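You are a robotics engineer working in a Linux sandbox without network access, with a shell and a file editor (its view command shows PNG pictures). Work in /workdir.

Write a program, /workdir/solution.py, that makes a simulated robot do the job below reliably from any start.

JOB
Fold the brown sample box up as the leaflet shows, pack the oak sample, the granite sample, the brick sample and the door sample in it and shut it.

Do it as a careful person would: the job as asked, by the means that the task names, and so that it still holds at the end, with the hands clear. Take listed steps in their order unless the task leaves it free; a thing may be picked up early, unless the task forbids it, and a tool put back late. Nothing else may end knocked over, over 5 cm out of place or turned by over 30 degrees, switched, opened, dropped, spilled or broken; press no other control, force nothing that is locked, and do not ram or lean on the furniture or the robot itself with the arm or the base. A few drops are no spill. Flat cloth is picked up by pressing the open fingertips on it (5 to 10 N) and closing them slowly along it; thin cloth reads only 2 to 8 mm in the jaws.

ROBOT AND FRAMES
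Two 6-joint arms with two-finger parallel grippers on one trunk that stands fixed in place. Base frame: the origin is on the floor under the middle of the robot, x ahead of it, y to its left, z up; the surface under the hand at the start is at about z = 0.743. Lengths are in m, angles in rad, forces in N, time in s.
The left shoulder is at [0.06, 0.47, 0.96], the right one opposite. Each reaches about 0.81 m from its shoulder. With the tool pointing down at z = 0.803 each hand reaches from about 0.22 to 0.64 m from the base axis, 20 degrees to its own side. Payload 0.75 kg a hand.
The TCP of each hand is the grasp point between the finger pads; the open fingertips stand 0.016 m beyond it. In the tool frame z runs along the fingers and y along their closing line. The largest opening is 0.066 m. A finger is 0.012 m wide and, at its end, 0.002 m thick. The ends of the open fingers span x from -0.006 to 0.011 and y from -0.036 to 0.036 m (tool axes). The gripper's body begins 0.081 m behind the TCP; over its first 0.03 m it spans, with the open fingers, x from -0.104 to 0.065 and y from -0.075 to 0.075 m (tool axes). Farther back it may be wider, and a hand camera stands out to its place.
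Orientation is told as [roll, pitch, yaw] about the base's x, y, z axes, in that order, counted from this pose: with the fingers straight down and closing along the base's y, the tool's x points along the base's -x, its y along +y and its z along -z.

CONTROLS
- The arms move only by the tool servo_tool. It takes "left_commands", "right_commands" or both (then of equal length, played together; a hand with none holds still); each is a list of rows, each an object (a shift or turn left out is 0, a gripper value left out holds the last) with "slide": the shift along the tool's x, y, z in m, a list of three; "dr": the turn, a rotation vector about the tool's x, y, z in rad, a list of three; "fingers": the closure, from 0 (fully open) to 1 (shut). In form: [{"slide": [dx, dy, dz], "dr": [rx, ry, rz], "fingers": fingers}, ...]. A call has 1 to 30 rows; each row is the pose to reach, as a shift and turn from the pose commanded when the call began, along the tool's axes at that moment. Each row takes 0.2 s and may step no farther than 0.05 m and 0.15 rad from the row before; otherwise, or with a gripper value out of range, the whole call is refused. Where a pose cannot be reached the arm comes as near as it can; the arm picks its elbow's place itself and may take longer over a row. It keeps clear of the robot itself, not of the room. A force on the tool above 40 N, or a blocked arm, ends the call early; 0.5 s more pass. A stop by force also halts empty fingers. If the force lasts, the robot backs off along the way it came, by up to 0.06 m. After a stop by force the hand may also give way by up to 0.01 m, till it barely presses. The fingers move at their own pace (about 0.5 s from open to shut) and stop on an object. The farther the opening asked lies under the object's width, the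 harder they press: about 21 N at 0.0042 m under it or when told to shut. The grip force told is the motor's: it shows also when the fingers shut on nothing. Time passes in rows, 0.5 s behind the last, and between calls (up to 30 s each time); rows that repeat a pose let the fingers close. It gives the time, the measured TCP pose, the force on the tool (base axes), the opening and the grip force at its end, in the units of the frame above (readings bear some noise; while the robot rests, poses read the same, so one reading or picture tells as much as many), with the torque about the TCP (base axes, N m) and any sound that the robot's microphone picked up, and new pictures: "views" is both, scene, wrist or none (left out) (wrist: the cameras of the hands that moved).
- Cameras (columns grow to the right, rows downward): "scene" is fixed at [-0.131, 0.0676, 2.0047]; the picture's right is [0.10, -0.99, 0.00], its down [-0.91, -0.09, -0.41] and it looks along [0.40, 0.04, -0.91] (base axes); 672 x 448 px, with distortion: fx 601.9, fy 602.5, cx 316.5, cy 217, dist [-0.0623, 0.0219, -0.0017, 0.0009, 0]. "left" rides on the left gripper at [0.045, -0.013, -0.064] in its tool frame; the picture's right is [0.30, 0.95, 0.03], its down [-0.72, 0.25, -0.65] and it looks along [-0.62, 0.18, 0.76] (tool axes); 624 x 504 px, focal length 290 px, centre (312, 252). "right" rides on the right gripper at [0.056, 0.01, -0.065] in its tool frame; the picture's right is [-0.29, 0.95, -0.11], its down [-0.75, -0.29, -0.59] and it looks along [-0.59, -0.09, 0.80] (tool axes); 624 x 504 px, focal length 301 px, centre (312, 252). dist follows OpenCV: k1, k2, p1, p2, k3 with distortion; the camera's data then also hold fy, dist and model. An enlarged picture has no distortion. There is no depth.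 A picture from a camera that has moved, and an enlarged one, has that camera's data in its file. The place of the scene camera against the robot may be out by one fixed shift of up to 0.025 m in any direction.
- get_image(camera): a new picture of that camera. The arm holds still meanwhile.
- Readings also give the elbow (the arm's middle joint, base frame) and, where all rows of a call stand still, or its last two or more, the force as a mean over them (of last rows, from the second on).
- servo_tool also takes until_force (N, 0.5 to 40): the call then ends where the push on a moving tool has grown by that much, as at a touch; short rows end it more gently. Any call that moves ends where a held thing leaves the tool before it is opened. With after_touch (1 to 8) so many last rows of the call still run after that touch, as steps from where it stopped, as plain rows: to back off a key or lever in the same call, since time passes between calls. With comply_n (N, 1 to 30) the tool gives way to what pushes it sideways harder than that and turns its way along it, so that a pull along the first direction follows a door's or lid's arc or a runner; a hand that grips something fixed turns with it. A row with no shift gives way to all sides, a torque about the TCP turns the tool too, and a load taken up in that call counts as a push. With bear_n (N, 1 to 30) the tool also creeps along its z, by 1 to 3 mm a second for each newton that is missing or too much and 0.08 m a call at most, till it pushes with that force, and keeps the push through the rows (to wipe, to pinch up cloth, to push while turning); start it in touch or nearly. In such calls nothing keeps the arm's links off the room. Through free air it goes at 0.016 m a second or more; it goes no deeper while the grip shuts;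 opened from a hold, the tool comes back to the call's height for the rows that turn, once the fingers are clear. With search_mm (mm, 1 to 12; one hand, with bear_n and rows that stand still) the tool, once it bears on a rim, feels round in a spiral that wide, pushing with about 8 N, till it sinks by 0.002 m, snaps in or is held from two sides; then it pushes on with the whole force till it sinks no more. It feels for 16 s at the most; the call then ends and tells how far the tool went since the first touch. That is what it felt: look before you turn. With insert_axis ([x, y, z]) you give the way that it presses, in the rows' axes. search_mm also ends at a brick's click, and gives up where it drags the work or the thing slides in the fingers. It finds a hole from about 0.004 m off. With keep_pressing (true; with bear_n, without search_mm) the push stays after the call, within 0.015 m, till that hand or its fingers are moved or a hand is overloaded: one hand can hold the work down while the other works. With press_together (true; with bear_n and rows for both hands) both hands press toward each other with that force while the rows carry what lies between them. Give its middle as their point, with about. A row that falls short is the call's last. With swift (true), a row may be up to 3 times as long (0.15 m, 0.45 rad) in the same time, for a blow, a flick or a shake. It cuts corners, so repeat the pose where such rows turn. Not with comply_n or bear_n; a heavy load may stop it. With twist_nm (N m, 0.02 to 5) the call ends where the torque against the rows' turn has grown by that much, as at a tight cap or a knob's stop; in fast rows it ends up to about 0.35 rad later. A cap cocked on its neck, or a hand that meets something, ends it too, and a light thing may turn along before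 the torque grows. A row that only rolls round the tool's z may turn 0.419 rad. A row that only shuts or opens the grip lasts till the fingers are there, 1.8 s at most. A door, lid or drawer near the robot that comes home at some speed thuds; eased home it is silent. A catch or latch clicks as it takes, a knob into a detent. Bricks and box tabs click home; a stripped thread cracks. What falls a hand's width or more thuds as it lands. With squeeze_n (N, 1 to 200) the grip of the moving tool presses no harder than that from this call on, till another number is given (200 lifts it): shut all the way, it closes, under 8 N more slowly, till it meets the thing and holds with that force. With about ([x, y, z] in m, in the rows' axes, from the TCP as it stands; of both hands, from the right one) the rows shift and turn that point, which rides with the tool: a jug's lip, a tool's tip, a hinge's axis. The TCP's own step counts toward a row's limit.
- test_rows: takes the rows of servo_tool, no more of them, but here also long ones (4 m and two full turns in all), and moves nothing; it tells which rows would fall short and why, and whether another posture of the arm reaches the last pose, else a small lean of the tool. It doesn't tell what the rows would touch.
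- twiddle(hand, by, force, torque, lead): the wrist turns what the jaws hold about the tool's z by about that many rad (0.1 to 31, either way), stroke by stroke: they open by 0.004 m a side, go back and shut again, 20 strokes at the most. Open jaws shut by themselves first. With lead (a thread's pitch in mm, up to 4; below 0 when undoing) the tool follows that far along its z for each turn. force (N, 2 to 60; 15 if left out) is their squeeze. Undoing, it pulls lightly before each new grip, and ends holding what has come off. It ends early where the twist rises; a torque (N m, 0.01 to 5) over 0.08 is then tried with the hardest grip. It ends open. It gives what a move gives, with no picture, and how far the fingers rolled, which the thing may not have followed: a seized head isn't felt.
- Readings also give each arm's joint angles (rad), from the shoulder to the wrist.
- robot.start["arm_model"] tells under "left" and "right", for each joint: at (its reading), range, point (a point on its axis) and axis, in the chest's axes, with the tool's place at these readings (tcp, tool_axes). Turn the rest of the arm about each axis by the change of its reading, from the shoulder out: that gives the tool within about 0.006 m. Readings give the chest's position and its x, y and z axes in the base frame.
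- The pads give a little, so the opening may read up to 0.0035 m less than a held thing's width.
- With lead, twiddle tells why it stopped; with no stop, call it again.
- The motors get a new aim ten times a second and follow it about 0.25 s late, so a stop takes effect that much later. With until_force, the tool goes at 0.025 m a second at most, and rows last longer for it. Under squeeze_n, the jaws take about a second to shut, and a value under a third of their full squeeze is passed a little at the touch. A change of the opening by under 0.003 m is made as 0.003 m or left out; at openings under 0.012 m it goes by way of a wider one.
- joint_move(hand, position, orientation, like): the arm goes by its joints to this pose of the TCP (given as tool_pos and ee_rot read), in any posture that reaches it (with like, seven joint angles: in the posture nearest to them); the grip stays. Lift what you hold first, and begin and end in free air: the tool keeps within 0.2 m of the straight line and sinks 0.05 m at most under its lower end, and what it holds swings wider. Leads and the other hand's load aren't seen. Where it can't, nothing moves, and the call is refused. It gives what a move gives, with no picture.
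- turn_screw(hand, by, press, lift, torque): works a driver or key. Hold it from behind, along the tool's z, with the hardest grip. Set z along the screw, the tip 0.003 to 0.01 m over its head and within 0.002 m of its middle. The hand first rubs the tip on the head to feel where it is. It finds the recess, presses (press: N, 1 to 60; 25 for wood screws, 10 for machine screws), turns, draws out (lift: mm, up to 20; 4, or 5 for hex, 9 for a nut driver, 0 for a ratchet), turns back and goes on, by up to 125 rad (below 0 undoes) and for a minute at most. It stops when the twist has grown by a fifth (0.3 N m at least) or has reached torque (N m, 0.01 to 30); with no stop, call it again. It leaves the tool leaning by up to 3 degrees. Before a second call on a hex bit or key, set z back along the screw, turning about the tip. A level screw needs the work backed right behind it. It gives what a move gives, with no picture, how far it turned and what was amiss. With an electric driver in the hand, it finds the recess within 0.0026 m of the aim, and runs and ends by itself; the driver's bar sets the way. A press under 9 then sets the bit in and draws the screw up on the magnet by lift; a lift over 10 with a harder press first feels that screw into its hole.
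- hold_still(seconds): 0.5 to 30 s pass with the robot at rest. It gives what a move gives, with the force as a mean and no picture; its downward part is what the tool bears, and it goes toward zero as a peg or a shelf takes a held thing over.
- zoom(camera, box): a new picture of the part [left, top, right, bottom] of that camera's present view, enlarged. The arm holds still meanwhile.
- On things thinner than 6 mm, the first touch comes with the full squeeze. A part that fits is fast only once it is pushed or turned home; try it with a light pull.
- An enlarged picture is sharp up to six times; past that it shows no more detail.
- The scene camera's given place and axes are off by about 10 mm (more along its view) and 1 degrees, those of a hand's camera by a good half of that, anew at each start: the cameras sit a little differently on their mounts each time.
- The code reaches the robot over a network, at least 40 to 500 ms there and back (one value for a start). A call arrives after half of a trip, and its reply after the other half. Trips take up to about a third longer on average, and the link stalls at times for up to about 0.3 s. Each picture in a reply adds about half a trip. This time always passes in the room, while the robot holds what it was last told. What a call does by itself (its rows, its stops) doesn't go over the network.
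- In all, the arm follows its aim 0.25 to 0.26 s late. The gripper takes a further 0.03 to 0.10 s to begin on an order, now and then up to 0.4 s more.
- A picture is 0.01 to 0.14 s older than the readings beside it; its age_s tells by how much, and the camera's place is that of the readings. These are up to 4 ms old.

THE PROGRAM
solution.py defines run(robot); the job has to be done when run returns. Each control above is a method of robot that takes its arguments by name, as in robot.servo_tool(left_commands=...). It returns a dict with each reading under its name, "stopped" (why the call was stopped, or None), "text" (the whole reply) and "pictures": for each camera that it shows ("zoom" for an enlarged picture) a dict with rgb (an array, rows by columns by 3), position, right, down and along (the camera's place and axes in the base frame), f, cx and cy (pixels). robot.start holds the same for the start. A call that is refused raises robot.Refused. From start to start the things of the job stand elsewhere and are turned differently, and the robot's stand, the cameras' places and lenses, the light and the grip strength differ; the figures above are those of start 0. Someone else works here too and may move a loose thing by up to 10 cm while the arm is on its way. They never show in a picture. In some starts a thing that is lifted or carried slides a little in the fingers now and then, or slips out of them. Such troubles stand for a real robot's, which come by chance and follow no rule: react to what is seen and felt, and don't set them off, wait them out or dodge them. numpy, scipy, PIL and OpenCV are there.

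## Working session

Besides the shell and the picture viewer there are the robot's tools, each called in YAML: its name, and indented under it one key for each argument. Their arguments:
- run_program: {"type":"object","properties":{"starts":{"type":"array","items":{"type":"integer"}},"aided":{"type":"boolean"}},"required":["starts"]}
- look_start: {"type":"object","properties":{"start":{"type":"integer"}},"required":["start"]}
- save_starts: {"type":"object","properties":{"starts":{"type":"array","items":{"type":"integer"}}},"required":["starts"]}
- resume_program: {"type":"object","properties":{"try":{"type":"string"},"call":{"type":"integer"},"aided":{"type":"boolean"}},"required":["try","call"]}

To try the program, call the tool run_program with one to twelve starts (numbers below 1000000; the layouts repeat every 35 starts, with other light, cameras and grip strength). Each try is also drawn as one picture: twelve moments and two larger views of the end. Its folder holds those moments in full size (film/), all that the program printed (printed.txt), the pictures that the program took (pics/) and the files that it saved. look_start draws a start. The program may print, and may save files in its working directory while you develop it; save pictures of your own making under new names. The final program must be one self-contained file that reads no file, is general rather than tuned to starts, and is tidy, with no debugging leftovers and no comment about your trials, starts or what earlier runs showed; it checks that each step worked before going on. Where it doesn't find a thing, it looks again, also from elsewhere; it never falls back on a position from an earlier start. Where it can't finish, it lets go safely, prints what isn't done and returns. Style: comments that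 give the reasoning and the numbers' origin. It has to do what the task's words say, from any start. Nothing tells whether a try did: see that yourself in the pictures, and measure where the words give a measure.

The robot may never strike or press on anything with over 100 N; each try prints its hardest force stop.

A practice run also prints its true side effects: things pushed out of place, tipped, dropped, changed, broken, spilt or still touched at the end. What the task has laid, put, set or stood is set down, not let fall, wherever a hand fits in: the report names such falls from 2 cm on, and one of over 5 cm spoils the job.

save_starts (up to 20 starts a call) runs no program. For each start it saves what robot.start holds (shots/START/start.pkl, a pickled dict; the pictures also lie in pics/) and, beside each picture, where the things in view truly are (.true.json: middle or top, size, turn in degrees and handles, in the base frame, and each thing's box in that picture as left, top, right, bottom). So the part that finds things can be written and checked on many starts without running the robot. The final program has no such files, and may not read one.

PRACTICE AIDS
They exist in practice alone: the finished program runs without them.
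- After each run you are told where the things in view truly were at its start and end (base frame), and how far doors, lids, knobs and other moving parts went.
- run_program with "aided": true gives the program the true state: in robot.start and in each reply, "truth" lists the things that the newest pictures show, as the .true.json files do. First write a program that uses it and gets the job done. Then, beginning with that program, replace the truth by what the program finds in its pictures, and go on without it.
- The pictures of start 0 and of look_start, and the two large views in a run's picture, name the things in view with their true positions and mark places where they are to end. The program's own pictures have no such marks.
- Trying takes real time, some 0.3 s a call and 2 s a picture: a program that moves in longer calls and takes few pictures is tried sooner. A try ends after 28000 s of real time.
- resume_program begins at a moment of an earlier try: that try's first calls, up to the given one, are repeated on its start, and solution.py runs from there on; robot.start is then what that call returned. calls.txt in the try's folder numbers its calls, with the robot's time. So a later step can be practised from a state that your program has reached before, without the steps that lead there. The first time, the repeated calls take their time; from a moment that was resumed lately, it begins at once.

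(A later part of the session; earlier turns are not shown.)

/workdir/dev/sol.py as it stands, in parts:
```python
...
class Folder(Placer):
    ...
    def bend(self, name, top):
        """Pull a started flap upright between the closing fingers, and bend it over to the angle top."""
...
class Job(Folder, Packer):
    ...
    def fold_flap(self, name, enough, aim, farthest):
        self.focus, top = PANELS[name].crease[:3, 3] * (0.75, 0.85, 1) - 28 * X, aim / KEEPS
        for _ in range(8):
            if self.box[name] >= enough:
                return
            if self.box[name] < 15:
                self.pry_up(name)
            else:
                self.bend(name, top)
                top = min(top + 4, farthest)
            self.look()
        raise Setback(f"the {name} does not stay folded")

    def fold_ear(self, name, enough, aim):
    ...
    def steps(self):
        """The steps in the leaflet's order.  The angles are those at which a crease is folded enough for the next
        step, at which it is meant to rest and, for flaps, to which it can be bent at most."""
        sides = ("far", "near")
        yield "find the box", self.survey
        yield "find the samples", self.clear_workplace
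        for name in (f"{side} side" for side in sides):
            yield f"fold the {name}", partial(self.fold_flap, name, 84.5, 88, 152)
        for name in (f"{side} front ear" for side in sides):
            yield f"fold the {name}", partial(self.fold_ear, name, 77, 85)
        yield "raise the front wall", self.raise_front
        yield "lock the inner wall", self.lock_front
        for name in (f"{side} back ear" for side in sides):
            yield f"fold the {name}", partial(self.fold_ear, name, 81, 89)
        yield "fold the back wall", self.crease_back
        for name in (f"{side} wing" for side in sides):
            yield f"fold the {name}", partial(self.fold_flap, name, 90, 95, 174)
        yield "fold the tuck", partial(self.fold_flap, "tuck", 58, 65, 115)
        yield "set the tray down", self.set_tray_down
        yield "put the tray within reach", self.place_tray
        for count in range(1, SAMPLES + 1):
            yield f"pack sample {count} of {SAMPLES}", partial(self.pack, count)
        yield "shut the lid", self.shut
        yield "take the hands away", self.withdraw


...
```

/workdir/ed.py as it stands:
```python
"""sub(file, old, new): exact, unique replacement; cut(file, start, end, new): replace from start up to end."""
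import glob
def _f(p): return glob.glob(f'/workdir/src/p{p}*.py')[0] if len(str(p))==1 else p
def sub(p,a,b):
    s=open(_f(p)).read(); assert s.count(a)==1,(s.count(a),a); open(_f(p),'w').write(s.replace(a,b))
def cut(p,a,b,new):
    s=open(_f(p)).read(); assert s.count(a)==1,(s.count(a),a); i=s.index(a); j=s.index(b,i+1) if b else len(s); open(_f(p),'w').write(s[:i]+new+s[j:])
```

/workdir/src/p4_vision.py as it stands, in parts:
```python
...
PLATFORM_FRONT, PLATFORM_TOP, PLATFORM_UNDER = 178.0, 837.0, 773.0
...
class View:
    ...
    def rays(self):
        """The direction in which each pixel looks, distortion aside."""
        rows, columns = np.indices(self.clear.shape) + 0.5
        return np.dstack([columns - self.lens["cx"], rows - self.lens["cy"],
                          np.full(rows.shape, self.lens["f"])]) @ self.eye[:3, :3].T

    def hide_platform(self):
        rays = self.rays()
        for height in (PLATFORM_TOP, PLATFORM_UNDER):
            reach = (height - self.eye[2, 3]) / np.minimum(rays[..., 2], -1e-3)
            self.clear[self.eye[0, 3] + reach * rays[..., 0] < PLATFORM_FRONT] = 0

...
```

```bash
cd /workdir && cat src/p1_geometry.py src/p2_arm.py
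```

```text
"""Fold the brown mailer box, pack the four samples in it and shut it.

The left hand does all the folding, in the leaflet's order, and packs; the right hand steadies the box and brings
over the samples that lie beyond the left one's reach.  Before each step the box is measured anew, by fitting a
hinged model of it to pictures of the hand camera, and is slid to where the arm has room for that step.  After
each step it is measured again, and the step is repeated if it has not worked.

Lengths are in mm and forces in N.  Joint angles are in rad, all other angles in degrees.  A pose is a 4 x 4
matrix; a hand's pose is that of the middle between its fingertips.
"""
import re
from collections import namedtuple
from contextlib import suppress
from functools import partial
from itertools import product, repeat
from types import SimpleNamespace

import cv2
import numpy as np
from numpy.linalg import inv, norm
from scipy import ndimage
from scipy.optimize import least_squares
from scipy.spatial.distance import cdist
from scipy.spatial.transform import Rotation


class Setback(Exception):
    """A step went wrong in a way that a new look and a new try may put right."""


class GiveUp(Exception):
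    """The job cannot go on."""


# --------------------------------------------------------------------------------------------------------- geometry

X, Y, Z = np.eye(3)


def sin(degrees):
    return np.sin(np.radians(degrees))


def cos(degrees):
    return np.cos(np.radians(degrees))


def heading(v):
    return np.degrees(np.arctan2(v[1], v[0]))


def unit(v):
    return v / np.maximum(norm(v, axis=-1, keepdims=True), 1e-12)


def polar(radius, angle, aside=0.0):
    """The 2D point at this radius and angle, set aside toward the smaller angles."""
    return np.array([radius * cos(angle) + aside * sin(angle), radius * sin(angle) - aside * cos(angle)])


def pose(axes, point):
    T = np.eye(4)
    T[:3, :3], T[:3, 3] = axes, point
    return T


def shift(by):
    return pose(np.eye(3), by)


def raised(T, by):
    return shift(by * Z) @ T


def rotation(vector):
    return cv2.Rodrigues(np.array(vector, float))[0]


def turn(axis, angle, through=(0, 0, 0)):
    R = rotation(axis * np.radians(angle))
    return pose(R, through - R @ through)


def nudge(v):
    """The pose of a shift v[:3] and a rotation vector v[3:] (rad)."""
    return pose(rotation(v[3:6]), v[:3])


def lying(places, z):
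    """Poses on a level surface from rows of (x, y, yaw)."""
    x, y, yaw = np.moveaxis(np.asarray(places, float), -1, 0)
    T = np.zeros(x.shape + (4, 4)) + np.eye(4)
    T[..., 0, 0], T[..., 0, 1], T[..., 1, 0], T[..., 1, 1] = cos(yaw), -sin(yaw), sin(yaw), cos(yaw)
    T[..., 0, 3], T[..., 1, 3], T[..., 2, 3] = x, y, z
    return T


def moved(T, points):
    """Points (n x 3) under a pose or a stack of poses, or one point under one pose."""
    points = np.asarray(points, float)
    if points.ndim == 1:
        return T[:3, :3] @ points + T[:3, 3]
    return points @ np.swapaxes(T[..., :3, :3], -1, -2) + T[..., None, :3, 3]


def grid(*axes):
    return np.stack(np.meshgrid(*axes, indexing="ij"), -1).reshape(-1, len(axes)).astype(float)


def hand_pose(point, along=-Z, closing=Y):
    along = unit(np.asarray(along, float))
    closing = unit(np.asarray(closing) - along * np.dot(closing, along))
    return pose(np.column_stack([np.cross(closing, along), closing, along]), point)


def straight(A, B, step, swing):
    """Poses from just after A to B, at most step (mm) and swing (degrees) apart."""
    D = inv(A) @ B
    v = np.r_[D[:3, 3], Rotation.from_matrix(D[:3, :3]).as_rotvec()]
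    n = int(max(norm(v[:3]) / step, np.degrees(norm(v[3:])) / swing)) + 1
    return [A @ nudge(v * k / n) for k in range(1, n + 1)]
# ------------------------------------------------------------------------------------------------------------- arms

# Link lengths and joint ranges as robot.start["arm_model"] tells them.  The joints are counted here as waist,
# shoulder, elbow, forearm roll, wrist pitch and wrist roll, all zero with the forearm and the hand level.
SHOULDER = {"left": np.array([60, 469.8, 960]), "right": np.array([60, -470.2, 960])}
UPPER_ARM, FOREARM, HAND = np.array([59.55, 0, 300]), 300.0, 215.74
TIP_BEYOND_TCP, WIDEST = 16.0, 66.0
LOWEST = np.array([-3.054, -1.815, -1.536, -3.054, -1.832, -3.054])
HIGHEST = np.array([3.054, 1.221, 1.536, 3.054, 2.199, 3.054])
HAND_LEVEL = np.array([[0, 0, 1.0], [0, 1, 0], [-1, 0, 0]])
HAND_DOWN = np.diag([-1.0, 1, -1])
# The hand's outline in its own frame: the open fingers, their rail, what stands out to either side, the wrist.
HAND_OUTLINE = np.concatenate([grid([0], (-36, 36), [0]), grid((-24, 24), (-50, 50), [-60]),
                               grid((-22, 22), (-75, 75), (-88, -127)), grid([65], (-25, 25), (-78, -127)),
                               grid([-104], (-22, 22), (-115, -150)), grid((-35, 35), (-35, 35), (-170, -245))])
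# The same as balls, for the gap between the two arms.
BALL = 33.0
HAND_BALLS = np.concatenate([grid([0], [0], range(-245, -30, 30)), grid([0], (-50, -25, 25, 50), [-105]),
                             grid((25, 45), [0], [-100]), grid((-30, -55, -85), [0], [-132])])
# How the soft joints follow, from commands compared with readings: their stiffness (N m/rad), their droop under
# the arm's weight (rad/N m) and the lag that friction leaves (rad, the shoulder's growing with its load).
STIFFNESS = np.array([43, 265, 227, 78, 37, 10.4])
DROOP = np.array([0, 2.1, 2.5, 9, 3, 0]) / 1e3
FRICTION, FRICTION_BY_LOAD = np.array([2, 3.7, 7, 2.5, 3.7, 3]) / 1e3, np.array([0, 1.15, 0, 0, 0, 0]) / 1e3

# One point of a hand's way: its pose, its opening (None: as it is), how hard it is to press down and, if it has
# lifted a large part of the box there, the box's corners.
Way = namedtuple("Way", "pose width press box", defaults=(None, 0.0, None))


def chain(side, q):
    """The hand's pose, and a point on each joint's axis and that axis."""
    waist = rotation(Z * q[0])
    upper = waist @ rotation(Y * q[1])
    fore = upper @ rotation(Y * q[2]) @ rotation(X * q[3])
    hand = fore @ rotation(Y * q[4]) @ rotation(X * q[5])
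    shoulder = SHOULDER[side]
    elbow = shoulder + upper @ UPPER_ARM
    wrist = elbow + FOREARM * fore[:, 0]
    return (pose(hand @ HAND_LEVEL, wrist + HAND * hand[:, 0]),
            np.array([shoulder, shoulder, elbow, wrist, wrist, wrist]),
            np.array([Z, waist[:, 1], waist[:, 1], fore[:, 0], fore[:, 1], hand[:, 0]]))


def posture(side, T):
    """Joint angles for a pose or a stack of poses, elbow up.  Out of reach, the arm comes out stretched."""
    wrist = T[..., :3, 3] - HAND * T[..., :3, 2] - SHOULDER[side]
    upper, kink = norm(UPPER_ARM), np.arctan2(UPPER_ARM[0], UPPER_ARM[2])
    far = np.clip(norm(wrist, axis=-1), 50, upper + FOREARM - 1)
    waist = np.arctan2(wrist[..., 1], wrist[..., 0])
    shoulder = (np.arctan2(norm(wrist[..., :2], axis=-1), wrist[..., 2]) - kink
                - np.arccos((upper ** 2 + far ** 2 - FOREARM ** 2) / (2 * upper * far)))
    elbow = np.pi / 2 + kink - np.arccos((upper ** 2 + FOREARM ** 2 - far ** 2) / (2 * upper * FOREARM))
    fore = Rotation.from_euler("ZY", np.stack([waist, shoulder + elbow], -1).reshape(-1, 2)).inv().as_matrix()
    M = fore.reshape(waist.shape + (3, 3)) @ T[..., :3, :3] @ HAND_LEVEL.T
    return np.stack([waist, shoulder, elbow, np.arctan2(M[..., 1, 0], -M[..., 2, 0]),
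                     np.arccos(np.clip(M[..., 0, 0], -1, 1)), np.arctan2(M[..., 0, 1], M[..., 0, 2])], -1)


def loads(side, q):
    """Joint torques (N m) from the arm's own weight, and from one newton along x, y and z at the fingertips."""
    T, points, axes = chain(side, q)

    def per_newton(at, last_joint):
        return np.cross(axes, at - points) * (np.arange(6) <= last_joint)[:, None] / 1e3

    # Weights (N) and their places, estimated from the size of the links.
    weights = [(7.75, points[1] + 0.7 * (points[2] - points[1]), 1),
               (7.16, points[2] + 0.62 * (points[3] - points[2]), 2),
               (1.13, points[3] + 47 * T[:3, 2], 4), (8.34, points[3] + 110 * T[:3, 2] - 12 * T[:3, 0], 5)]
    return sum(w * per_newton(at, joint) @ -Z for w, at, joint in weights), per_newton(T[:3, 3], 5)


def camera_pose(picture):
    axes = np.column_stack([picture["right"], picture["down"], picture["along"]])
    return pose(Rotation.from_matrix(axes).as_matrix(), 1e3 * np.array(picture["position"]))


class Arm:
    """One arm, moved in true poses: what the readings miss and what the soft joints lose is made up for."""

    # The error of the readings is told by each joint's offset (rad) and bend under load (rad/N m), and by the
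    # camera's shift and turn on its mount.  These are their likely sizes, from the robot's description.
    ERROR_SIZE = np.r_[[0.03, 0.03, 0.03, 0.08, 0.05, 0.05], [0.003] * 6, [5.0] * 3, [0.01] * 3]

    def __init__(self, robot, side):
        self.robot, self.side, self.reply = robot, side, robot.start
        self.error = np.zeros(18)
        self.mount = inv(self.read()) @ camera_pose(robot.start["pictures"][side])
        self.clicks, self.squeeze = 0, 200
        self.card_colour = self.table_colour = None
        self.restart()

    def restart(self):
        """Go on from where the arm is.  Rows count from the commanded pose, which can only be estimated."""
        self.q = posture(self.side, self.read())
        # Which way each joint last went, and what the readings have shown to be wanting in angle and in force.
        self.drift, self.trim, self.surplus = np.zeros(6), np.zeros(6), np.zeros(3)
        self.command, self.command_known = self.order(), False

    def reading(self, name):
        return np.array(self.reply[f"{self.side}_{name}"])

    def read(self):
        axes = Rotation.from_euler("xyz", self.reading("ee_rot")).as_matrix() @ HAND_DOWN
        return pose(axes, 1e3 * self.reading("tool_pos")) @ shift(TIP_BEYOND_TCP * Z)

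    def opening(self):
        return 1e3 * float(self.reading("opening"))

    def true(self, q):
        return chain(self.side, q + self.error[:6] + self.error[6:12] * loads(self.side, q)[0])[0]

    def joints(self, T):
        q = posture(self.side, T) - self.error[:6]
        return np.clip(q - self.error[6:12] * loads(self.side, q)[0], LOWEST + 0.03, HIGHEST - 0.03)

    def at(self):
        return self.true(posture(self.side, self.read()))

    def aim(self):
        return self.true(self.q)

    def camera(self, q):
        return self.true(q) @ self.mount @ nudge(self.error[12:])

    def friction(self):
        return FRICTION + FRICTION_BY_LOAD * abs(loads(self.side, self.q)[0])

    def order(self, press=0.0):
        """The pose of the TCP to command so that the joints come to rest at self.q and the hand presses down."""
        weight, lever = loads(self.side, self.q)
        give = lever @ (self.surplus * min(press / 10, 1) - press * Z) / STIFFNESS
        q = self.q - DROOP * weight + self.friction() * self.drift + self.trim + give
        return chain(self.side, q)[0] @ shift(-TIP_BEYOND_TCP * Z)

    def follow(self, ways, pace=25.0, planted=False, holding=False, **options):
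        """Move through the ways, pace mm a row at most.  A planted hand stands still on the table, where
        an allowance for friction would only add to its force."""
        rows, last, here = [], self.command, self.aim()
        for way in ways:
            for T in straight(here, way.pose, pace, 5.5):
                q = self.joints(T)
                # Friction swings round within about 3 mrad; a trim holds only near where it was found.
                self.drift = np.zeros(6) if planted else np.clip(self.drift + (q - self.q) / 0.003, -1, 1)
                self.trim *= 0 if planted else np.exp(-abs(q - self.q) / 0.1)
                self.q = q
                rows += [(C, way.width) for C in straight(last, self.order(way.press), pace + 4, 8)]
                last = rows[-1][0]
            here = way.pose
        self.play(rows, holding, **options)

    def play(self, rows, holding=False, **options):
        while rows:
            batch, back = [], inv(self.command)
            for C, width in rows[:30]:
                D = back @ C
                batch.append({"slide": (D[:3, 3] / 1e3).tolist(),
                              "dr": Rotation.from_matrix(D[:3, :3]).as_rotvec().tolist()})
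                if width is not None:
                    batch[-1]["fingers"] = float(np.clip(1 - width / WIDEST, 0, 1))
            self.reply = self.robot.servo_tool(**{self.side + "_commands": batch}, squeeze_n=self.squeeze,
                                               **options)
            self.clicks += "".join(re.findall(r"heard:.*", self.reply["text"])).count("click")
            stopped = self.reply["stopped"] or "short by" in self.reply["text"] and "a pose was out of reach"
            if not stopped:
                self.command, rows = rows[len(batch) - 1][0], rows[30:]
                continue
            planned = self.q, self.drift, self.trim, self.surplus
            self.restart()
            if holding or "held thing left" not in stopped:
                raise Setback(stopped)
            # Card that slides out of the fingers is part of several folds: go on from that row.
            self.q, self.drift, self.trim, self.surplus = planned
            rows = rows[min(int(re.search(r"row (\d+)", stopped)[1]), len(rows) - 1):]
            rows[:1] = [(C, rows[0][1]) for C in straight(self.command, rows[0][0], 30, 8)]

    def move(self, T, width=None, press=0.0, **options):
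        self.follow([Way(T, width, press)], **options)

    def bear(self, ways, least, most, per_call=2, **options):
        """Follow the ways in short calls, and keep the pressing force within bounds.  Left alone it is up to
        10 N off; sideways, up to 5 N of the reading is the joints' friction."""
        for k in range(0, len(ways), per_call):
            self.follow(ways[k:k + per_call], **options)
            force = self.reading("ft_force")
            excess = force - np.clip(force, (-5, -5, least), (5, 5, most))
            self.surplus = np.clip(self.surplus + (0.5, 0.5, 0.8) * excess, -14, 14)

    def keep_height(self, ways, press):
        """Follow the ways in short calls, pressing as hard as it takes to keep the fingertips down on them."""
        for k in range(0, len(ways), 4):
            self.follow([way._replace(press=press) for way in ways[k:k + 4]])
            press = np.clip(press + 1.2 * (self.at() - self.aim())[2, 3], 0, 25)  # The arm gives 1 mm to 1.2 N.

    def rise(self, by, **options):
        self.move(raised(self.aim(), by), **options)

    def let_go(self, width, back):
        """Open the fingers and draw them back along themselves."""
        self.follow([Way(self.aim(), width)] * 3 + [Way(self.aim() @ shift(-back * Z))], pace=12)

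    def fingers(self, width):
        self.play([(self.command, width)] * 3)

    def settle(self, within=1.5, holding=False):
        """Take out what friction has left between the aim and the readings."""
        for _ in range(7):
            if norm(self.at()[:3, 3] - self.aim()[:3, 3]) < within:
                break
            lead = self.friction() * self.drift + self.trim + self.q - posture(self.side, self.read())
            self.drift = np.clip(lead / self.friction(), -1, 1)
            self.trim = np.clip(lead - self.friction() * self.drift, -0.02, 0.02)
            self.play([(self.order(), None)] * 2, holding)

    def travel(self, T, height, width=None, holding=False):
        """Go up till the whole hand is above this height, across, and down to T."""
        A, B = (raised(P, max(0, height - moved(P, HAND_OUTLINE)[:, 2].min())) for P in (self.aim(), T))
        if not self.command_known:
            # A move by the joints names its pose outright, so the commanded pose is known from then on.
            self.move(A)
            self.reply = self.robot.joint_move(
                hand=self.side, position=(self.command[:3, 3] / 1e3).tolist(),
                orientation=Rotation.from_matrix(self.command[:3, :3] @ HAND_DOWN).as_euler("xyz").tolist())
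            self.command_known = True
        # The hand turns as evenly moving joints would turn it, which keeps the wrist within its ranges.
        qa, qb = self.joints(A), self.joints(B)
        n = int(max(abs(qb - qa).sum() / 0.2, norm(B[:3, 3] - A[:3, 3]) / 24)) + 2
        across = [pose(self.true(q)[:3, :3], p)
                  for q, p in zip(np.linspace(qa, qb, n), np.linspace(A[:3, 3], B[:3, 3], n))]
        self.surplus = np.zeros(3)
        # After a fast move the arm needs two more rows to catch up.
        self.follow([Way(A)] + [Way(P, width) for P in across[1:] + [T] * 3], holding=holding)
```

```bash
cd /workdir && cat src/pa_folding.py
```

```text
# ---------------------------------------------------------------------------------------------------------- folding

LEANS = (0, -8, 8, -16, 16, -24, 24)


def joined(stages, count=None):
    """A plan made of a fold's stages, or of the first so many."""
    return lambda box, style: sum(stages(box, style)[:count], [])


def swept(box, name):
    """The box's corners while one of its flaps comes upright."""
    return np.concatenate([box.folded({name: angle}).corners() for angle in (55, 70, 90)])


class Folder(Placer):
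    """The ways of folding.  The box weighs next to nothing, so in each the table takes the counter force."""

    def lean_share(self, style):
        """Which fingertip bears the hand: 1 for the outer one alone, -1 for the inner one."""
        axes, force = self.left.at()[:3, :3], self.left.reading("ft_force")
        torque = 1e3 * self.left.reading("torque") - np.cross(TIP_BEYOND_TCP * axes[:, 2], force)
        return torque @ np.cross(style.flip * axes[:, 1], Z) / max(force[2], 12) / (self.left.opening() / 2)

    def pry_up(self, name):
        """Start a flap that lies flat.  One fingertip stands behind its crease, the other on the table at its
        edge; they squeeze, and as the hand leans over the crease, friction takes the edge along."""
        arm, width, press = self.left, PANELS[name].width, 22
        wide = min(WIDEST, width + 14)
        tilt = -np.degrees(CARD / wide) - 1

        def way(box, style, tilt, opening, grip=None, press=press):
            foot = (width + 4.5 - wide - max(tilt, 0) / 15, CARD / 2)
            return Way(across(box.crease(name), style, foot, 90 + tilt, -opening / 2), grip, press)

        def plan(box, style):
            ways = [way(box, style, t, wide) for t in (tilt, 15, 30, 45)]
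            return [Way(raised(ways[0].pose, 25), wide, box=swept(box, name))] + ways

        style = self.approach(plan, LEANS[:5])
        at = partial(way, self.box, style)
        arm.squeeze = 15
        arm.move(raised(at(tilt, wide).pose, 10), pace=6)
        arm.settle()
        arm.bear([at(tilt, wide, press=3)], -99, 10, pace=4)
        # The outer fingertip lands first.  Lean back till the inner one bears most: then both are down.  It must
        # bear 25 N, or its friction (0.6) cannot hold the squeeze.
        for _ in range(10):
            arm.bear([at(tilt, wide)], 26, 28, pace=4, planted=True)
            share = self.lean_share(style)
            if share > -0.35:
                tilt += 0.8 + 0.6 * min(share, 1)
            elif arm.reading("ft_force")[2] > 23:
                break
        arm.bear([at(tilt, wide - d, width - 3) for d in (1, 3, 4.5, 4.5, 4.5)], 26, 28, per_call=5, planted=True)
        held = arm.opening()
        self.expect({name: 18})
        for tilt in np.r_[tilt + np.arange(1.5, 12, 2), np.linspace(tilt + 15, 44, 7)]:
            arm.bear([at(tilt, held)], *((25, 27) if tilt < 15 else (21, 23)), planted=True)
            if arm.opening() < width - 2:  # A fingertip has slipped.
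                break
        if arm.reading("grasp_force") > 4:
            self.let_creep()
        # The flap is eased back before it is let go, or it would kick the box away.
        arm.follow(sweep(lambda tilt, press: at(tilt, held, None, press), [(tilt, press - 3), (tilt / 2, 6)], 6),
                   planted=True)
        arm.follow([Way(raised(arm.aim(), 3), WIDEST)] * 3 + [Way(raised(arm.aim(), 30))], pace=8)

    def bend(self, name, top):
        """Pull a started flap upright between the closing fingers, and bend it over to the angle top."""
        arm, width = self.left, PANELS[name].width

        def stages(box, style):
            crease, start = box.crease(name), min(box[name], 90)
            depth = min(16, width * sin(start) - 3)
            radius = width - depth

            def wedge(angle, spare):
                # The outer finger lies against the flap's edge, the inner one's tip on its face.  Friction keeps
                # the edge from sliding, so the hand has to rise with it.
                opening = CARD + depth / np.tan(np.radians(angle))
                tip = polar(width, angle, CARD / 2) - (0, depth)
                return Way(across(crease, style, tip, 90, min(opening, WIDEST - spare) / 2), spare and opening + spare)

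            def over(angle, direction, opening, grip, press):
                return Way(across(crease, style, polar(radius, angle, CARD / 2), direction, opening / 2), grip, press)

            # Leaning past 147 degrees, the hand would touch the table.  To go farther it opens and stands up
            # again, and its upper fingertip alone presses the flap down.
            spare, rest = 12 if start < 60 else 28, KEEPS * top + 4
            firm = (top, top, CARD, 0, 4) if top <= 147 else (141, 141, CARD, 0, 4)
            onward = [[firm, (rest, rest, CARD, 0, 0)]] if top <= 147 else [
                [firm, (145, 120, 20, 20, 7), (150, 100, 26, 26, 8), (top, 92, 26, 26, 8)],
                [(top, 92, 26, 26, 8), (140, 100, 26, 26, 5), (120, 110, 20, 20, 2), (rest, rest, 20, 20, 0)]]
            return ([Way(raised(wedge(start, spare).pose, 25), wedge(start, spare).width, box=swept(box, name))],
                    sweep(wedge, [(start, spare)] + [(start, 0)] * 2, 3) + sweep(wedge, [(start, 0), (90, 0)], 20),
                    sweep(over, [(90, 90, CARD, 0, 0), firm]), *(sweep(over, keys) for keys in onward))

        style = self.approach(joined(stages), LEANS)
        _, upright, *onward, back = stages(self.box, style)
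        arm.settle()
        self.expect({name: KEEPS * top})
        arm.squeeze = 22  # Squeezed harder, the flap would be driven into the table like a strut.
        arm.follow(upright, pace=6)
        self.pinch(thickest=8)
        # A side's ears will catch on the flat walls beside them, and stay bent back by some 9 degrees.
        self.box = self.box.folded({ear: -9 for ear in CREASES if PANELS[ear].parent == name})
        for ways in onward:
            arm.follow(ways)
            self.let_creep()
        arm.follow(back)
        arm.let_go(34, 35)

    def turn_ear(self, name, top):
        """Take an ear from above and turn it in.  The right hand rests on the box, which would turn along."""
        def stages(box, style):
            crease, start = box.crease(name), box[name]
            up = np.sign(crease[2, 1])

            def way(angle, above=0, grip=0):
                return Way(crease @ turn(Y, -angle) @ hand_pose((33, up * (11 + above), 0), -up * Y, style.flip * Z),
                           grip, 2 * (grip == 0))

            return ([way(start, 30, 28), way(start, 0, 28)],
                    sweep(way, [[start], [top]], 28), sweep(way, [[top], [KEEPS * top + 3]], 10))

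        arm, style = self.left, self.approach(joined(stages), steadied=True)
        down, round_, back = stages(self.box, style)
        arm.follow(down, pace=8)
        arm.settle(2)
        self.pinch()
        self.expect({name: KEEPS * top})
        arm.follow(round_)
        self.let_creep()
        arm.follow(back)
        arm.let_go(30, 35)
        self.stop_steadying()

    def tip_forward(self):
        """Crease the front wall by tipping the box over on it.  The grip on the near side is only a pivot: the
        hand drags it forward over the crease and presses down beyond it.  The hand cannot lean aside here; where
        its reach is short, the box is tipped less far by the style's lean."""
        def stages(box, style):
            crease, side, corners = box.crease("front wall"), box.crease("near side"), box.corners()
            along = (inv(crease) @ side)[1, 3]

            def way(tilt, direction, drag, press, lift=0):
                motion = crease @ shift((drag, 0, lift)) @ turn(Y, tilt)
                back = crease[:3, :3] @ (cos(direction), 0, sin(direction))
                return Way(hand_pose(moved(motion, (-16, along, 41)) - 13 * back, -back, style.flip * crease[:3, 1]),
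                           0, press, moved(motion @ inv(crease), corners))

            # At the end the hand's body just clears the side's edge.
            tilt, direction = 92 - style.lean, 46 + style.lean
            ways = sweep(way, [(0, 108, 0, 0), (20, 73, 15, 3), (45, 53, 30, 16), (24 + tilt / 2, direction, 35, 16),
                               (tilt, direction, 35, 8)])
            hold = turn(side[:3, 1], 90 - box["near side"], side[:3, 3]) @ ways[0].pose
            past_platform = np.concatenate([low.box for low in ways[3:5]])
            # The grip creeps up the side by as much as 8 mm, so the hand ends that much higher.  Leaning back past
            # 128 degrees, its body would strike the back ear.
            return ([Way(hold @ shift(-45 * Z), 28, box=past_platform), Way(hold)], ways,
                    sweep(way, [(tilt, direction, 35, 8, 0), (50, 88, 35, 0, 0), (4, 128, 35, 0, 8)]))

        arm, style = self.left, self.approach(joined(stages), (0, 16))
        down, over, back = stages(self.box, style)
        arm.follow(down, pace=8)
        arm.settle()
        self.pinch()
        self.box.values[:2] = moved(self.box.pose, -35 * Y)[:2]
        self.expect({"front wall": KEEPS * (90 - style.lean)})
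        arm.bear(over, -99, 22, per_call=4)
        self.let_creep()
        arm.bear(back, -99, 26, per_call=8)
        arm.fingers(28)
        arm.rise(60, pace=12)

    def roll_front(self):
        """Stand the front wall against the ears, roll the inner wall over them and click its tabs home."""
        def stages(box, style):
            crease, wall = box.crease("front wall"), box["front wall"]
            inner = wall + box["wall top"] + box["inner wall"]

            def way(finger, wall, inner, reach, direction, opening, drag=-4, press=0):
                # One fingertip (1: the outer, -1: the inner) lies on the inner wall, this reach from its crease.
                tip = polar(55, wall) + polar(7, min(inner, 168)) + polar(reach, inner, CARD / 2) - (drag, 0)
                return Way(across(crease, style, tip, direction, finger * opening / 2),
                           opening * (opening > CARD), press)

            def pinching(height, direction, opening, grip, press):
                return Way(across(crease, style, (0, height), direction, opening / 2), grip, press)

            upright, curled = max(inner, 100), (92, 162, 12, 162, CARD, -10, 8)
            return ([way(1, wall, inner, reach, inner, CARD, 0)._replace(width=30) for reach in (70, 12)],
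                    # Curl it over in the grip, till it slopes so little that a fingertip does not slide on it.
                    sweep(partial(way, 1), [(wall, inner, 12, inner, CARD, 0, 0),
                                            (92, upright, 12, upright, CARD, -20, 1), curled], 10),
                    # The outer finger presses it level while the inner one slips out from under it.  It presses
                    # close to the two creases, so that the first bends too: else the tabs would stay too high.
                    sweep(partial(way, 1, 92), [curled[1:6], (178, 11, 152, 32, -4), (184, 11, 115, 60, -4),
                                                (184, 11, 62, 60, -4), (184, 11, 62, 18, -4), (184, 11, 88, 18, -4)]),
                    # The inner finger takes over, the outer one steps down behind the wall, and both close.
                    sweep(partial(way, -1, 92), [(182, 29, 90, 18), (186, 29, 118, 18), (186, 29, 110, 66),
                                                 (188, 29, 72, 66)]),
                    sweep(partial(way, -1, 92), [(188, 29, 72, 66, -4, 5), (192, 29, 75, 42, -2, 5),
                                                 (215, 31, 88, 37, 0, 6), (230, 35, 90, 32, 0, 6)])
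                    + sweep(pinching, [(31, 90, 32, 32, 5), (18, 96, 27, 27, 2)], 6),
                    sweep(pinching, [(18, 96, 27, 27, 2), (15, 98, 20, 0, 2), (15, 90, 10, 0, 4)], 6),
                    # Leaning in and pressing, the inner fingertip drags the tabs down into their slots.
                    sweep(pinching, [(15, 90, 10, 0, 4), (13, 98, 10, 0, 6), (5, 98, 10, 0, 6), (5, 99, 10, 0, 6),
                                     (13, 90, 10, 0, 2)], 4),
                    sweep(pinching, [(13, 90, 18, 18, 0)] * 2 + [(19, 90, 18, 18, 0)] + [(19, 90, 10, 0, 0)] * 2, 3))

        arm, style = self.left, self.approach(joined(stages), LEANS)
        reach, curl, level, change, lower, close, seat, new_grip = stages(self.box, style)
        arm.follow(reach, pace=8)
        arm.settle()
        self.pinch()
        self.expect(*({"front wall": a, "wall top": b, "inner wall": c}
                      for a, b, c in ((90, 80, 100), (45, 25, 35), (48, 40, 5), (52, 45, 55))))
        arm.follow(curl)
        arm.keep_height(level, 10)
        arm.keep_height(change, 9)
        arm.bear(lower, -99, 28, per_call=6)
        self.let_creep()
        arm.bear(close, -99, 28, per_call=6)
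        self.pinch(5, 14)
        for way in seat + (new_grip + seat) * 3:
            if arm.clicks < 2:
                arm.bear([way], -99, 24)
        arm.let_go(44, 70)

    def swing_tray(self, *angles):
        """Take the tray by its front wall and swing it about the back wall's crease to each of these angles."""
        def stages(box, style):
            def way(angle, press):
                tilted = box.folded({"bottom": angle})
                return Way(across(tilted.crease("front wall"), style, (-3.5, 25), 90), 0, press, tilted.corners())

            keys = [(angle, 3 * (angle > 60)) for angle in (box["bottom"], *angles)]
            hold = way(*keys[0]).pose
            return [Way(hold @ shift(-50 * Z), 50), Way(hold)], *(sweep(way, ends, 12) for ends in zip(keys, keys[1:]))

        arm, style = self.left, self.approach(joined(stages), LEANS)
        down, *creasing, last = stages(self.box, style)
        arm.follow(down, pace=8)
        self.pinch(6, 12)
        self.expect({"bottom": angles[-1], "back wall": 0 if angles[-1] else 35})
        for ways in creasing:
            arm.follow(ways)
            self.let_creep()
        arm.follow(last)
        arm.let_go(44, 60)

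    def close_lid(self):
        """Swing the lid over with the fingers astride the tuck's fold, squeeze the tuck under so that it passes
        inside the front wall, and press the lid home.  The right hand keeps the box from sliding meanwhile."""
        def stages(box, style):
            crease, wall = box.crease("back wall"), box["back wall"] - 3

            def way(wall, lid, direction, opening, depth, press):
                # The outer fingertip lies on the lid at this depth behind the fold, aside from the right hand.
                tip = polar(55.1, wall) + polar(153.5, lid, CARD / 2) - polar(depth, max(direction, lid))
                return Way(across(crease, style, tip, direction, opening / 2, -48 * style.flip), opening, press,
                           box.folded({"back wall": wall, "lid": lid - wall}).corners())

            def squeezed(lid, tuck):
                return 88, lid, lid + tuck / 2 - 88, 66 * cos(tuck / 2), 31, 0

            lid = wall + box["lid"]
            first = (wall, lid, np.interp(lid, (32, 70, 96, 120, 150), (75, 105, 125, 125, 86)), 66, 20, 0)
            keys = [(70, 70, 105, 66, 20, 0), (94, 94, 125, 66, 20, 1), (94, 120, 125, 66, 20, 2),
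                    (91, 138, 110, 66, 16, 0), (91, 150, 86, 66, 16, 1), (89, 150, 91, 59, 31, 1),
                    squeezed(152, 85), squeezed(154, 110), squeezed(166, 110)]
            ways = sweep(way, [first] + [key for key in keys if key[1] > min(lid, 149)], 10)
            return ([Way(ways[0].pose @ shift(-75 * Z), WIDEST), ways[0]], ways,
                    sweep(way, [keys[-1], (88, 166, 133, 27, 31, 0), keys[-1]], 5),
                    sweep(way, [keys[-1], (88, 168, 115, 46, 31, 2)]),
                    sweep(way, [(88, 168, 115, 46, 31, 2), (88, 174, 100, 55, 31, 5), (90, 181, 100, 60, 31, 12)]))

        def landed():  # The tuck's edge should by then be 10 mm below the top of the wall.
            return (arm.at() - arm.aim())[2, 3] > 5

        arm, style = self.left, self.approach(joined(stages, 4), LEANS, steadied=True)
        reach, swing, tighter, ease, home = stages(self.box, style)
        arm.follow(reach, pace=10)
        self.expect(*({"back wall": a, "lid": b, "tuck": c}
                      for a, b, c in ((89, 92, 88), (85, 80, 88), (65, 60, 68), (50, 50, 66), (42, 25, 64))))
        arm.bear(swing, -99, 22, per_call=10)
        if landed():
            arm.follow(tighter)
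        if landed():
            raise Setback("the tuck has landed on the front wall")
        arm.follow(ease)
        self.stop_steadying()
        arm.bear(home, -99, 22, per_call=6)
        self.let_creep()
        arm.rise(60, pace=8)
```

```bash
cd /workdir && cat > tmp/e.py <<'EOF'
from ed import *
sub('c','''                self.bend(name, top)
                top = min(top + 4, farthest)
''','''                self.bend(name, top)
                top += 4
                if top > farthest:  # More bending gains little now, and the measure is good to a degree only.
                    top, enough = farthest, enough - 1
''')
sub('c','name, 84.5, 88, 152)','name, 85, 88, 147)')
sub(4,'''reach * rays[..., 0] < PLATFORM_FRONT] = 0''','''reach * rays[..., 0] < PLATFORM_FRONT + 8] = 0  # The camera's error.''')
EOF
PYTHONPATH=. python3 tmp/e.py; sed -n 1,60p src/p4_vision.py; grep -n "KEEPS" src/p3_things.py; cat src/p9_placing.py
```

```text
# ----------------------------------------------------------------------------------------------------------- vision

# One open finger in the hand's frame, with some margin, as it shows in the hand cameras.
FINGER = np.array([(x, y, z) for half, thick, z in ((10, 5, 3), (29, 22, -60))
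                   for x in (3 - half, 3 + half) for y in (-2.5, thick)], float)
# The robot's platform, from the pictures and from where the robot refuses to go: front edge, top and underside.
PLATFORM_FRONT, PLATFORM_TOP, PLATFORM_UNDER = 178.0, 837.0, 773.0


def warmth(rgb):
    """By how much a colour is more yellow than blue."""
    return rgb @ np.float32((0.5, 1, -1.5)) / rgb.sum(-1)


class View:
    """A picture and where it was taken.  `evidence` tells for each pixel whether it shows the thing sought (1),
    something else (-1) or nothing of use (0)."""

    def __init__(self, picture, eye):
        self.lens = {key: value for key, value in picture.items() if key != "rgb"}
        self.eye = eye
        # The added 6 grey levels keep the colour of nearly black pixels from being noise.
        self.rgb = cv2.GaussianBlur(np.asarray(picture["rgb"], np.float32), (0, 0), 0.7) + 6
        self.clear = np.pad(np.ones(np.subtract(self.rgb.shape[:2], 4), np.float32), 2)
        self.evidence = np.zeros_like(self.clear)

    def pixels(self, points):
        P = (points - self.eye[:3, 3]) @ self.eye[:3, :3]
        x, y = (P[..., k] / np.maximum(P[..., 2], 3) for k in (0, 1))
        if self.lens.get("dist") is not None:
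            k1, k2, p1, p2, k3 = self.lens["dist"]
            r = np.minimum(x * x + y * y, 2)
            gain = 1 + r * (k1 + r * (k2 + r * k3))
            x, y = x * gain + 2 * p1 * x * y + p2 * (r + 2 * x * x), y * gain + p1 * (r + 2 * y * y) + 2 * p2 * x * y
        f = self.lens["f"]
        return np.stack([self.lens["cx"] + f * x, self.lens["cy"] + self.lens.get("fy", f) * y], -1) - 0.5

    def value(self, image, points):
        """An image's values where the points show; its border stands for everything beyond it."""
        uv = np.clip(self.pixels(points) + 0.5, 0, np.array(image.shape[1::-1]) - 1).astype(int)
        return image[uv[..., 1], uv[..., 0]]

    def covered_by(self, solid):
        return cv2.fillConvexPoly(np.zeros_like(self.clear), cv2.convexHull(self.pixels(solid).astype(np.int32)), 1)

    def hide(self, solid):
        self.clear *= 1 - self.covered_by(solid)

    def rays(self):
        """The direction in which each pixel looks, distortion aside."""
        rows, columns = np.indices(self.clear.shape) + 0.5
        return np.dstack([columns - self.lens["cx"], rows - self.lens["cy"],
                          np.full(rows.shape, self.lens["f"])]) @ self.eye[:3, :3].T

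    def hide_platform(self):
        rays = self.rays()
        for height in (PLATFORM_TOP, PLATFORM_UNDER):
            reach = (height - self.eye[2, 3]) / np.minimum(rays[..., 2], -1e-3)
            self.clear[self.eye[0, 3] + reach * rays[..., 0] < PLATFORM_FRONT + 8] = 0  # The camera's error.

5:KEEPS, CREEP_TIME = 0.6, 10
# ----------------------------------------------------------------------------------------- getting ready for a step

ON_BOTTOM = [hand_pose((x, 20, CARD)) for x in (60, 0, -60)]


class Placer(Carrier):
    """Putting the box where there is room for a step, and keeping it there."""

    def hover(self, way):
        """Go to the first point of a step, and make sure that the box is still where it was."""
        self.travel(self.left, way.pose, WIDEST)
        view, before = self.picture(self.left), self.box.values[:3].copy()
        view.seek_card(self.left.card_colour)
        if in_place(view, self.box) < 0.5:
            self.look()
            if norm((self.box.values[:3] - before) * (1, 1, 3)) > 5:
                raise Setback("the box has been moved")
            self.travel(self.left, way.pose)
        self.left.squeeze = 200
        self.left.fingers(way.width)

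    def let_creep(self):
        self.left.reply = self.robot.hold_still(seconds=CREEP_TIME)

    def pinch(self, thinnest=0.8, thickest=5.0):
        """Shut the fingers on the card.  A crease that is too stiff for them softens while it is held."""
        self.left.squeeze = 200
        self.left.fingers(0)
        before = thickest + 15
        while thickest < self.left.opening() < before - 0.3:
            before = self.left.opening()
            self.let_creep()
        if not thinnest < self.left.opening() < thickest:
            raise Setback("the fingers have not got hold of the card")

    def handles(self):
        """Hand poses, in the box's frame, that hold it by a standing wall and can be reached where it is.  The
        locked front wall is stiff enough for a hand that leans to reach farther."""
        if self.front_locked:
            walls = [("front wall", -3.5, lean) for lean in (0, -12, 12, -24, 24)]
        else:
            walls = [(side, 0, 0) for side in ("near side", "far side") if self.box[side] > 70]
        holds = [across(self.box.crease(wall), Style(lean, flip), (middle, 33), 89)
                 for (wall, middle, lean), flip in product(walls, (1, -1))]
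        leeways = [self.room.leeway(self.left, hold[None]) for hold in holds]
        least = min(max(leeways), -5) if self.front_locked else -5
        return [inv(self.box.pose) @ hold for hold, leeway in zip(holds, leeways) if leeway >= least]

    def slide_to(self, place):
        """Slide the box over the table: by a wall, or else under the fingertips, which cannot turn it."""
        arm, ends = self.left, lying([self.box.values[:3], place], self.box.z)
        start, goal = ends @ max(self.handles() or ON_BOTTOM,
                                 key=lambda hold: min(self.room.leeway(arm, ends @ hold), 30) - slant(hold))
        if self.handles():
            self.hover(Way(start @ shift(-40 * Z), 46))
            arm.move(start, pace=10)
            self.pinch(thickest=12)
            arm.follow([Way(goal)] * 2, pace=14)
        else:
            # The card creeps behind the fingertips by about an eighth of the way.
            goal = shift((goal - start)[:3, 3] / 8) @ goal
            self.hover(Way(raised(start, 40), WIDEST))
            arm.bear([Way(start, None, 6)] + [Way(start, None, 12)] * 2, 11, 17, per_call=1, pace=6)
            arm.bear([Way(T, None, 12) for T in straight(start, goal, 10, 5)], 11, 17, per_call=4)
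        self.box.values[:3] = place
        arm.let_go(max(arm.opening(), 36), 45)

    def rests(self):
        """Poses, in the box's frame, in which the right hand can rest on its front end, leaning away from it.  On
        the standing front wall that is at a corner, where the tuck does not come down."""
        spots, leans = ((grid((-90, 90), [-74], [59]), (45, 60)) if self.front_locked else
                        (grid((-55, 0, 55), [-186], [CARD + 2]), (30, 44)))
        return np.array([hand_pose(spot, (*polar(sin(lean), toward), -cos(lean)), (*polar(flip, toward + 90), 0))
                         for spot, lean, toward, flip in product(spots, leans, (70, 90, 110), (1, -1))])

    def best_rest(self, rests, poses):
        """The rest that leaves the most leeway while the left hand goes through the poses, and that leeway.  The
        right hand comes and goes at the first and the last of them.  The robot keeps its arms 15 mm apart."""
        def gaps(right, left):
            distances = cdist(balls(self.right, right).reshape(-1, 3), balls(self.left, left).reshape(-1, 3))
            return distances.reshape(len(right), -1).min(1) - 2 * BALL - 15

        leeway = self.room.leeway(self.right, np.stack([raised(rests, 15) @ shift(-90 * Z), rests], 1))
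        rests, leeway = (values[leeway >= min(leeway.max(), -7)] for values in (rests, leeway))
        coming = raised(rests, 15) @ shift(-60 * Z)
        leeway = np.minimum.reduce([leeway, gaps(rests, poses), gaps(coming, poses[[0, -1]])])
        return rests[leeway.argmax()], leeway.max()

    def steady(self, ways):
        arm, (rest, _) = self.right, self.best_rest(self.box.pose @ self.rests(), np.array([way.pose for way in ways]))
        self.travel(arm, raised(rest, 15) @ shift(-90 * Z), 8 if self.front_locked else 20)
        arm.move(raised(rest, 15))
        arm.settle(2)
        arm.move(rest, press=4, pace=5)
        arm.bear([Way(rest, None, 10)] * 3, 9, 14, per_call=1)

    def stop_steadying(self):
        above = raised(self.right.aim(), 8)
        self.right.follow([Way(above), Way(above @ shift(-90 * Z))], pace=12)
        self.park(self.right)

    def choose(self, plan, leans, steadied, left_of, may_slide=True):
        """The best place of the box and the best style for a step, and their leeway."""
        def other_leeway(box, poses):
            leeways = [moved(box, PANELS["bottom"].pieces[0])[:, 1].min() - left_of]
            if not np.allclose(box, self.box.pose):
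                leeways.append(self.room.leeway(self.left, (box @ (handles or ON_BOTTOM))[:, None]).max())
            if steadied:
                leeways.append(self.best_rest(box @ rests, poses)[1])
            return min(leeways)

        handles, rests = self.handles(), self.rests()
        best_of = partial(self.room.choose, self.left, self.box, plan, leans, other_leeway)
        if not may_slide:
            return best_of(np.empty((0, 3)))
        yaws, turns = (range(-48, 49, 8), range(-6, 7, 2)) if handles else (self.box.values[2:3], [0])
        best = best_of(grid(range(290, 531, 15), range(100, 521, 20), yaws))
        return best if best.leeway > -2 else best_of(best.place + grid(range(-24, 25, 4), range(-40, 41, 8), turns))

    def make_room(self, plan, choose, leeway):
        """Lay aside the samples that keep a step from having clearly more than this leeway."""
        samples, self.room.samples = self.room.samples, []
        bare, self.room.samples = choose(), samples
        if bare.leeway > leeway + 3:
            box = self.box.changed(np.r_[bare.place, self.box.values[3:]])
            ways = plan(box, bare.style)
            points = np.concatenate([self.box.corners(), box.corners()]
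                                    + [moved(way.pose, HAND_OUTLINE) for way in ways]
                                    + [way.box for way in ways if way.box is not None])
            needed = hull_of(points[points[:, 2] < box.z + 35])
            self.clear(lambda at: -depth_in(needed, at), 40, 50)

    def approach(self, plan, leans=(0,), steadied=False, left_of=-np.inf):
        """Put the box where there is room for the ways plan(box, style), go to the first and return the style."""
        choose = partial(self.choose, plan, leans, steadied, left_of)
        for slides_left in (3, 2, 1, 0):
            place, style, leeway = choose(slides_left > 0)
            if leeway < -5 and slides_left == 3 and not self.slots:
                self.make_room(plan, choose, leeway)
                place, style, leeway = choose()
            if leeway < -15:  # The margins are used up.
                break
            if norm((place - self.box.values[:3]) * (1, 1, 3)) <= max(0, leeway - 4 * slides_left) / 2:
                self.hover(plan(self.box, style)[0])
                if steadied:
                    self.steady(plan(self.box, style))
                return style
            self.slide_to(place)
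            self.look()
        raise Setback("there is no room for this step")
```

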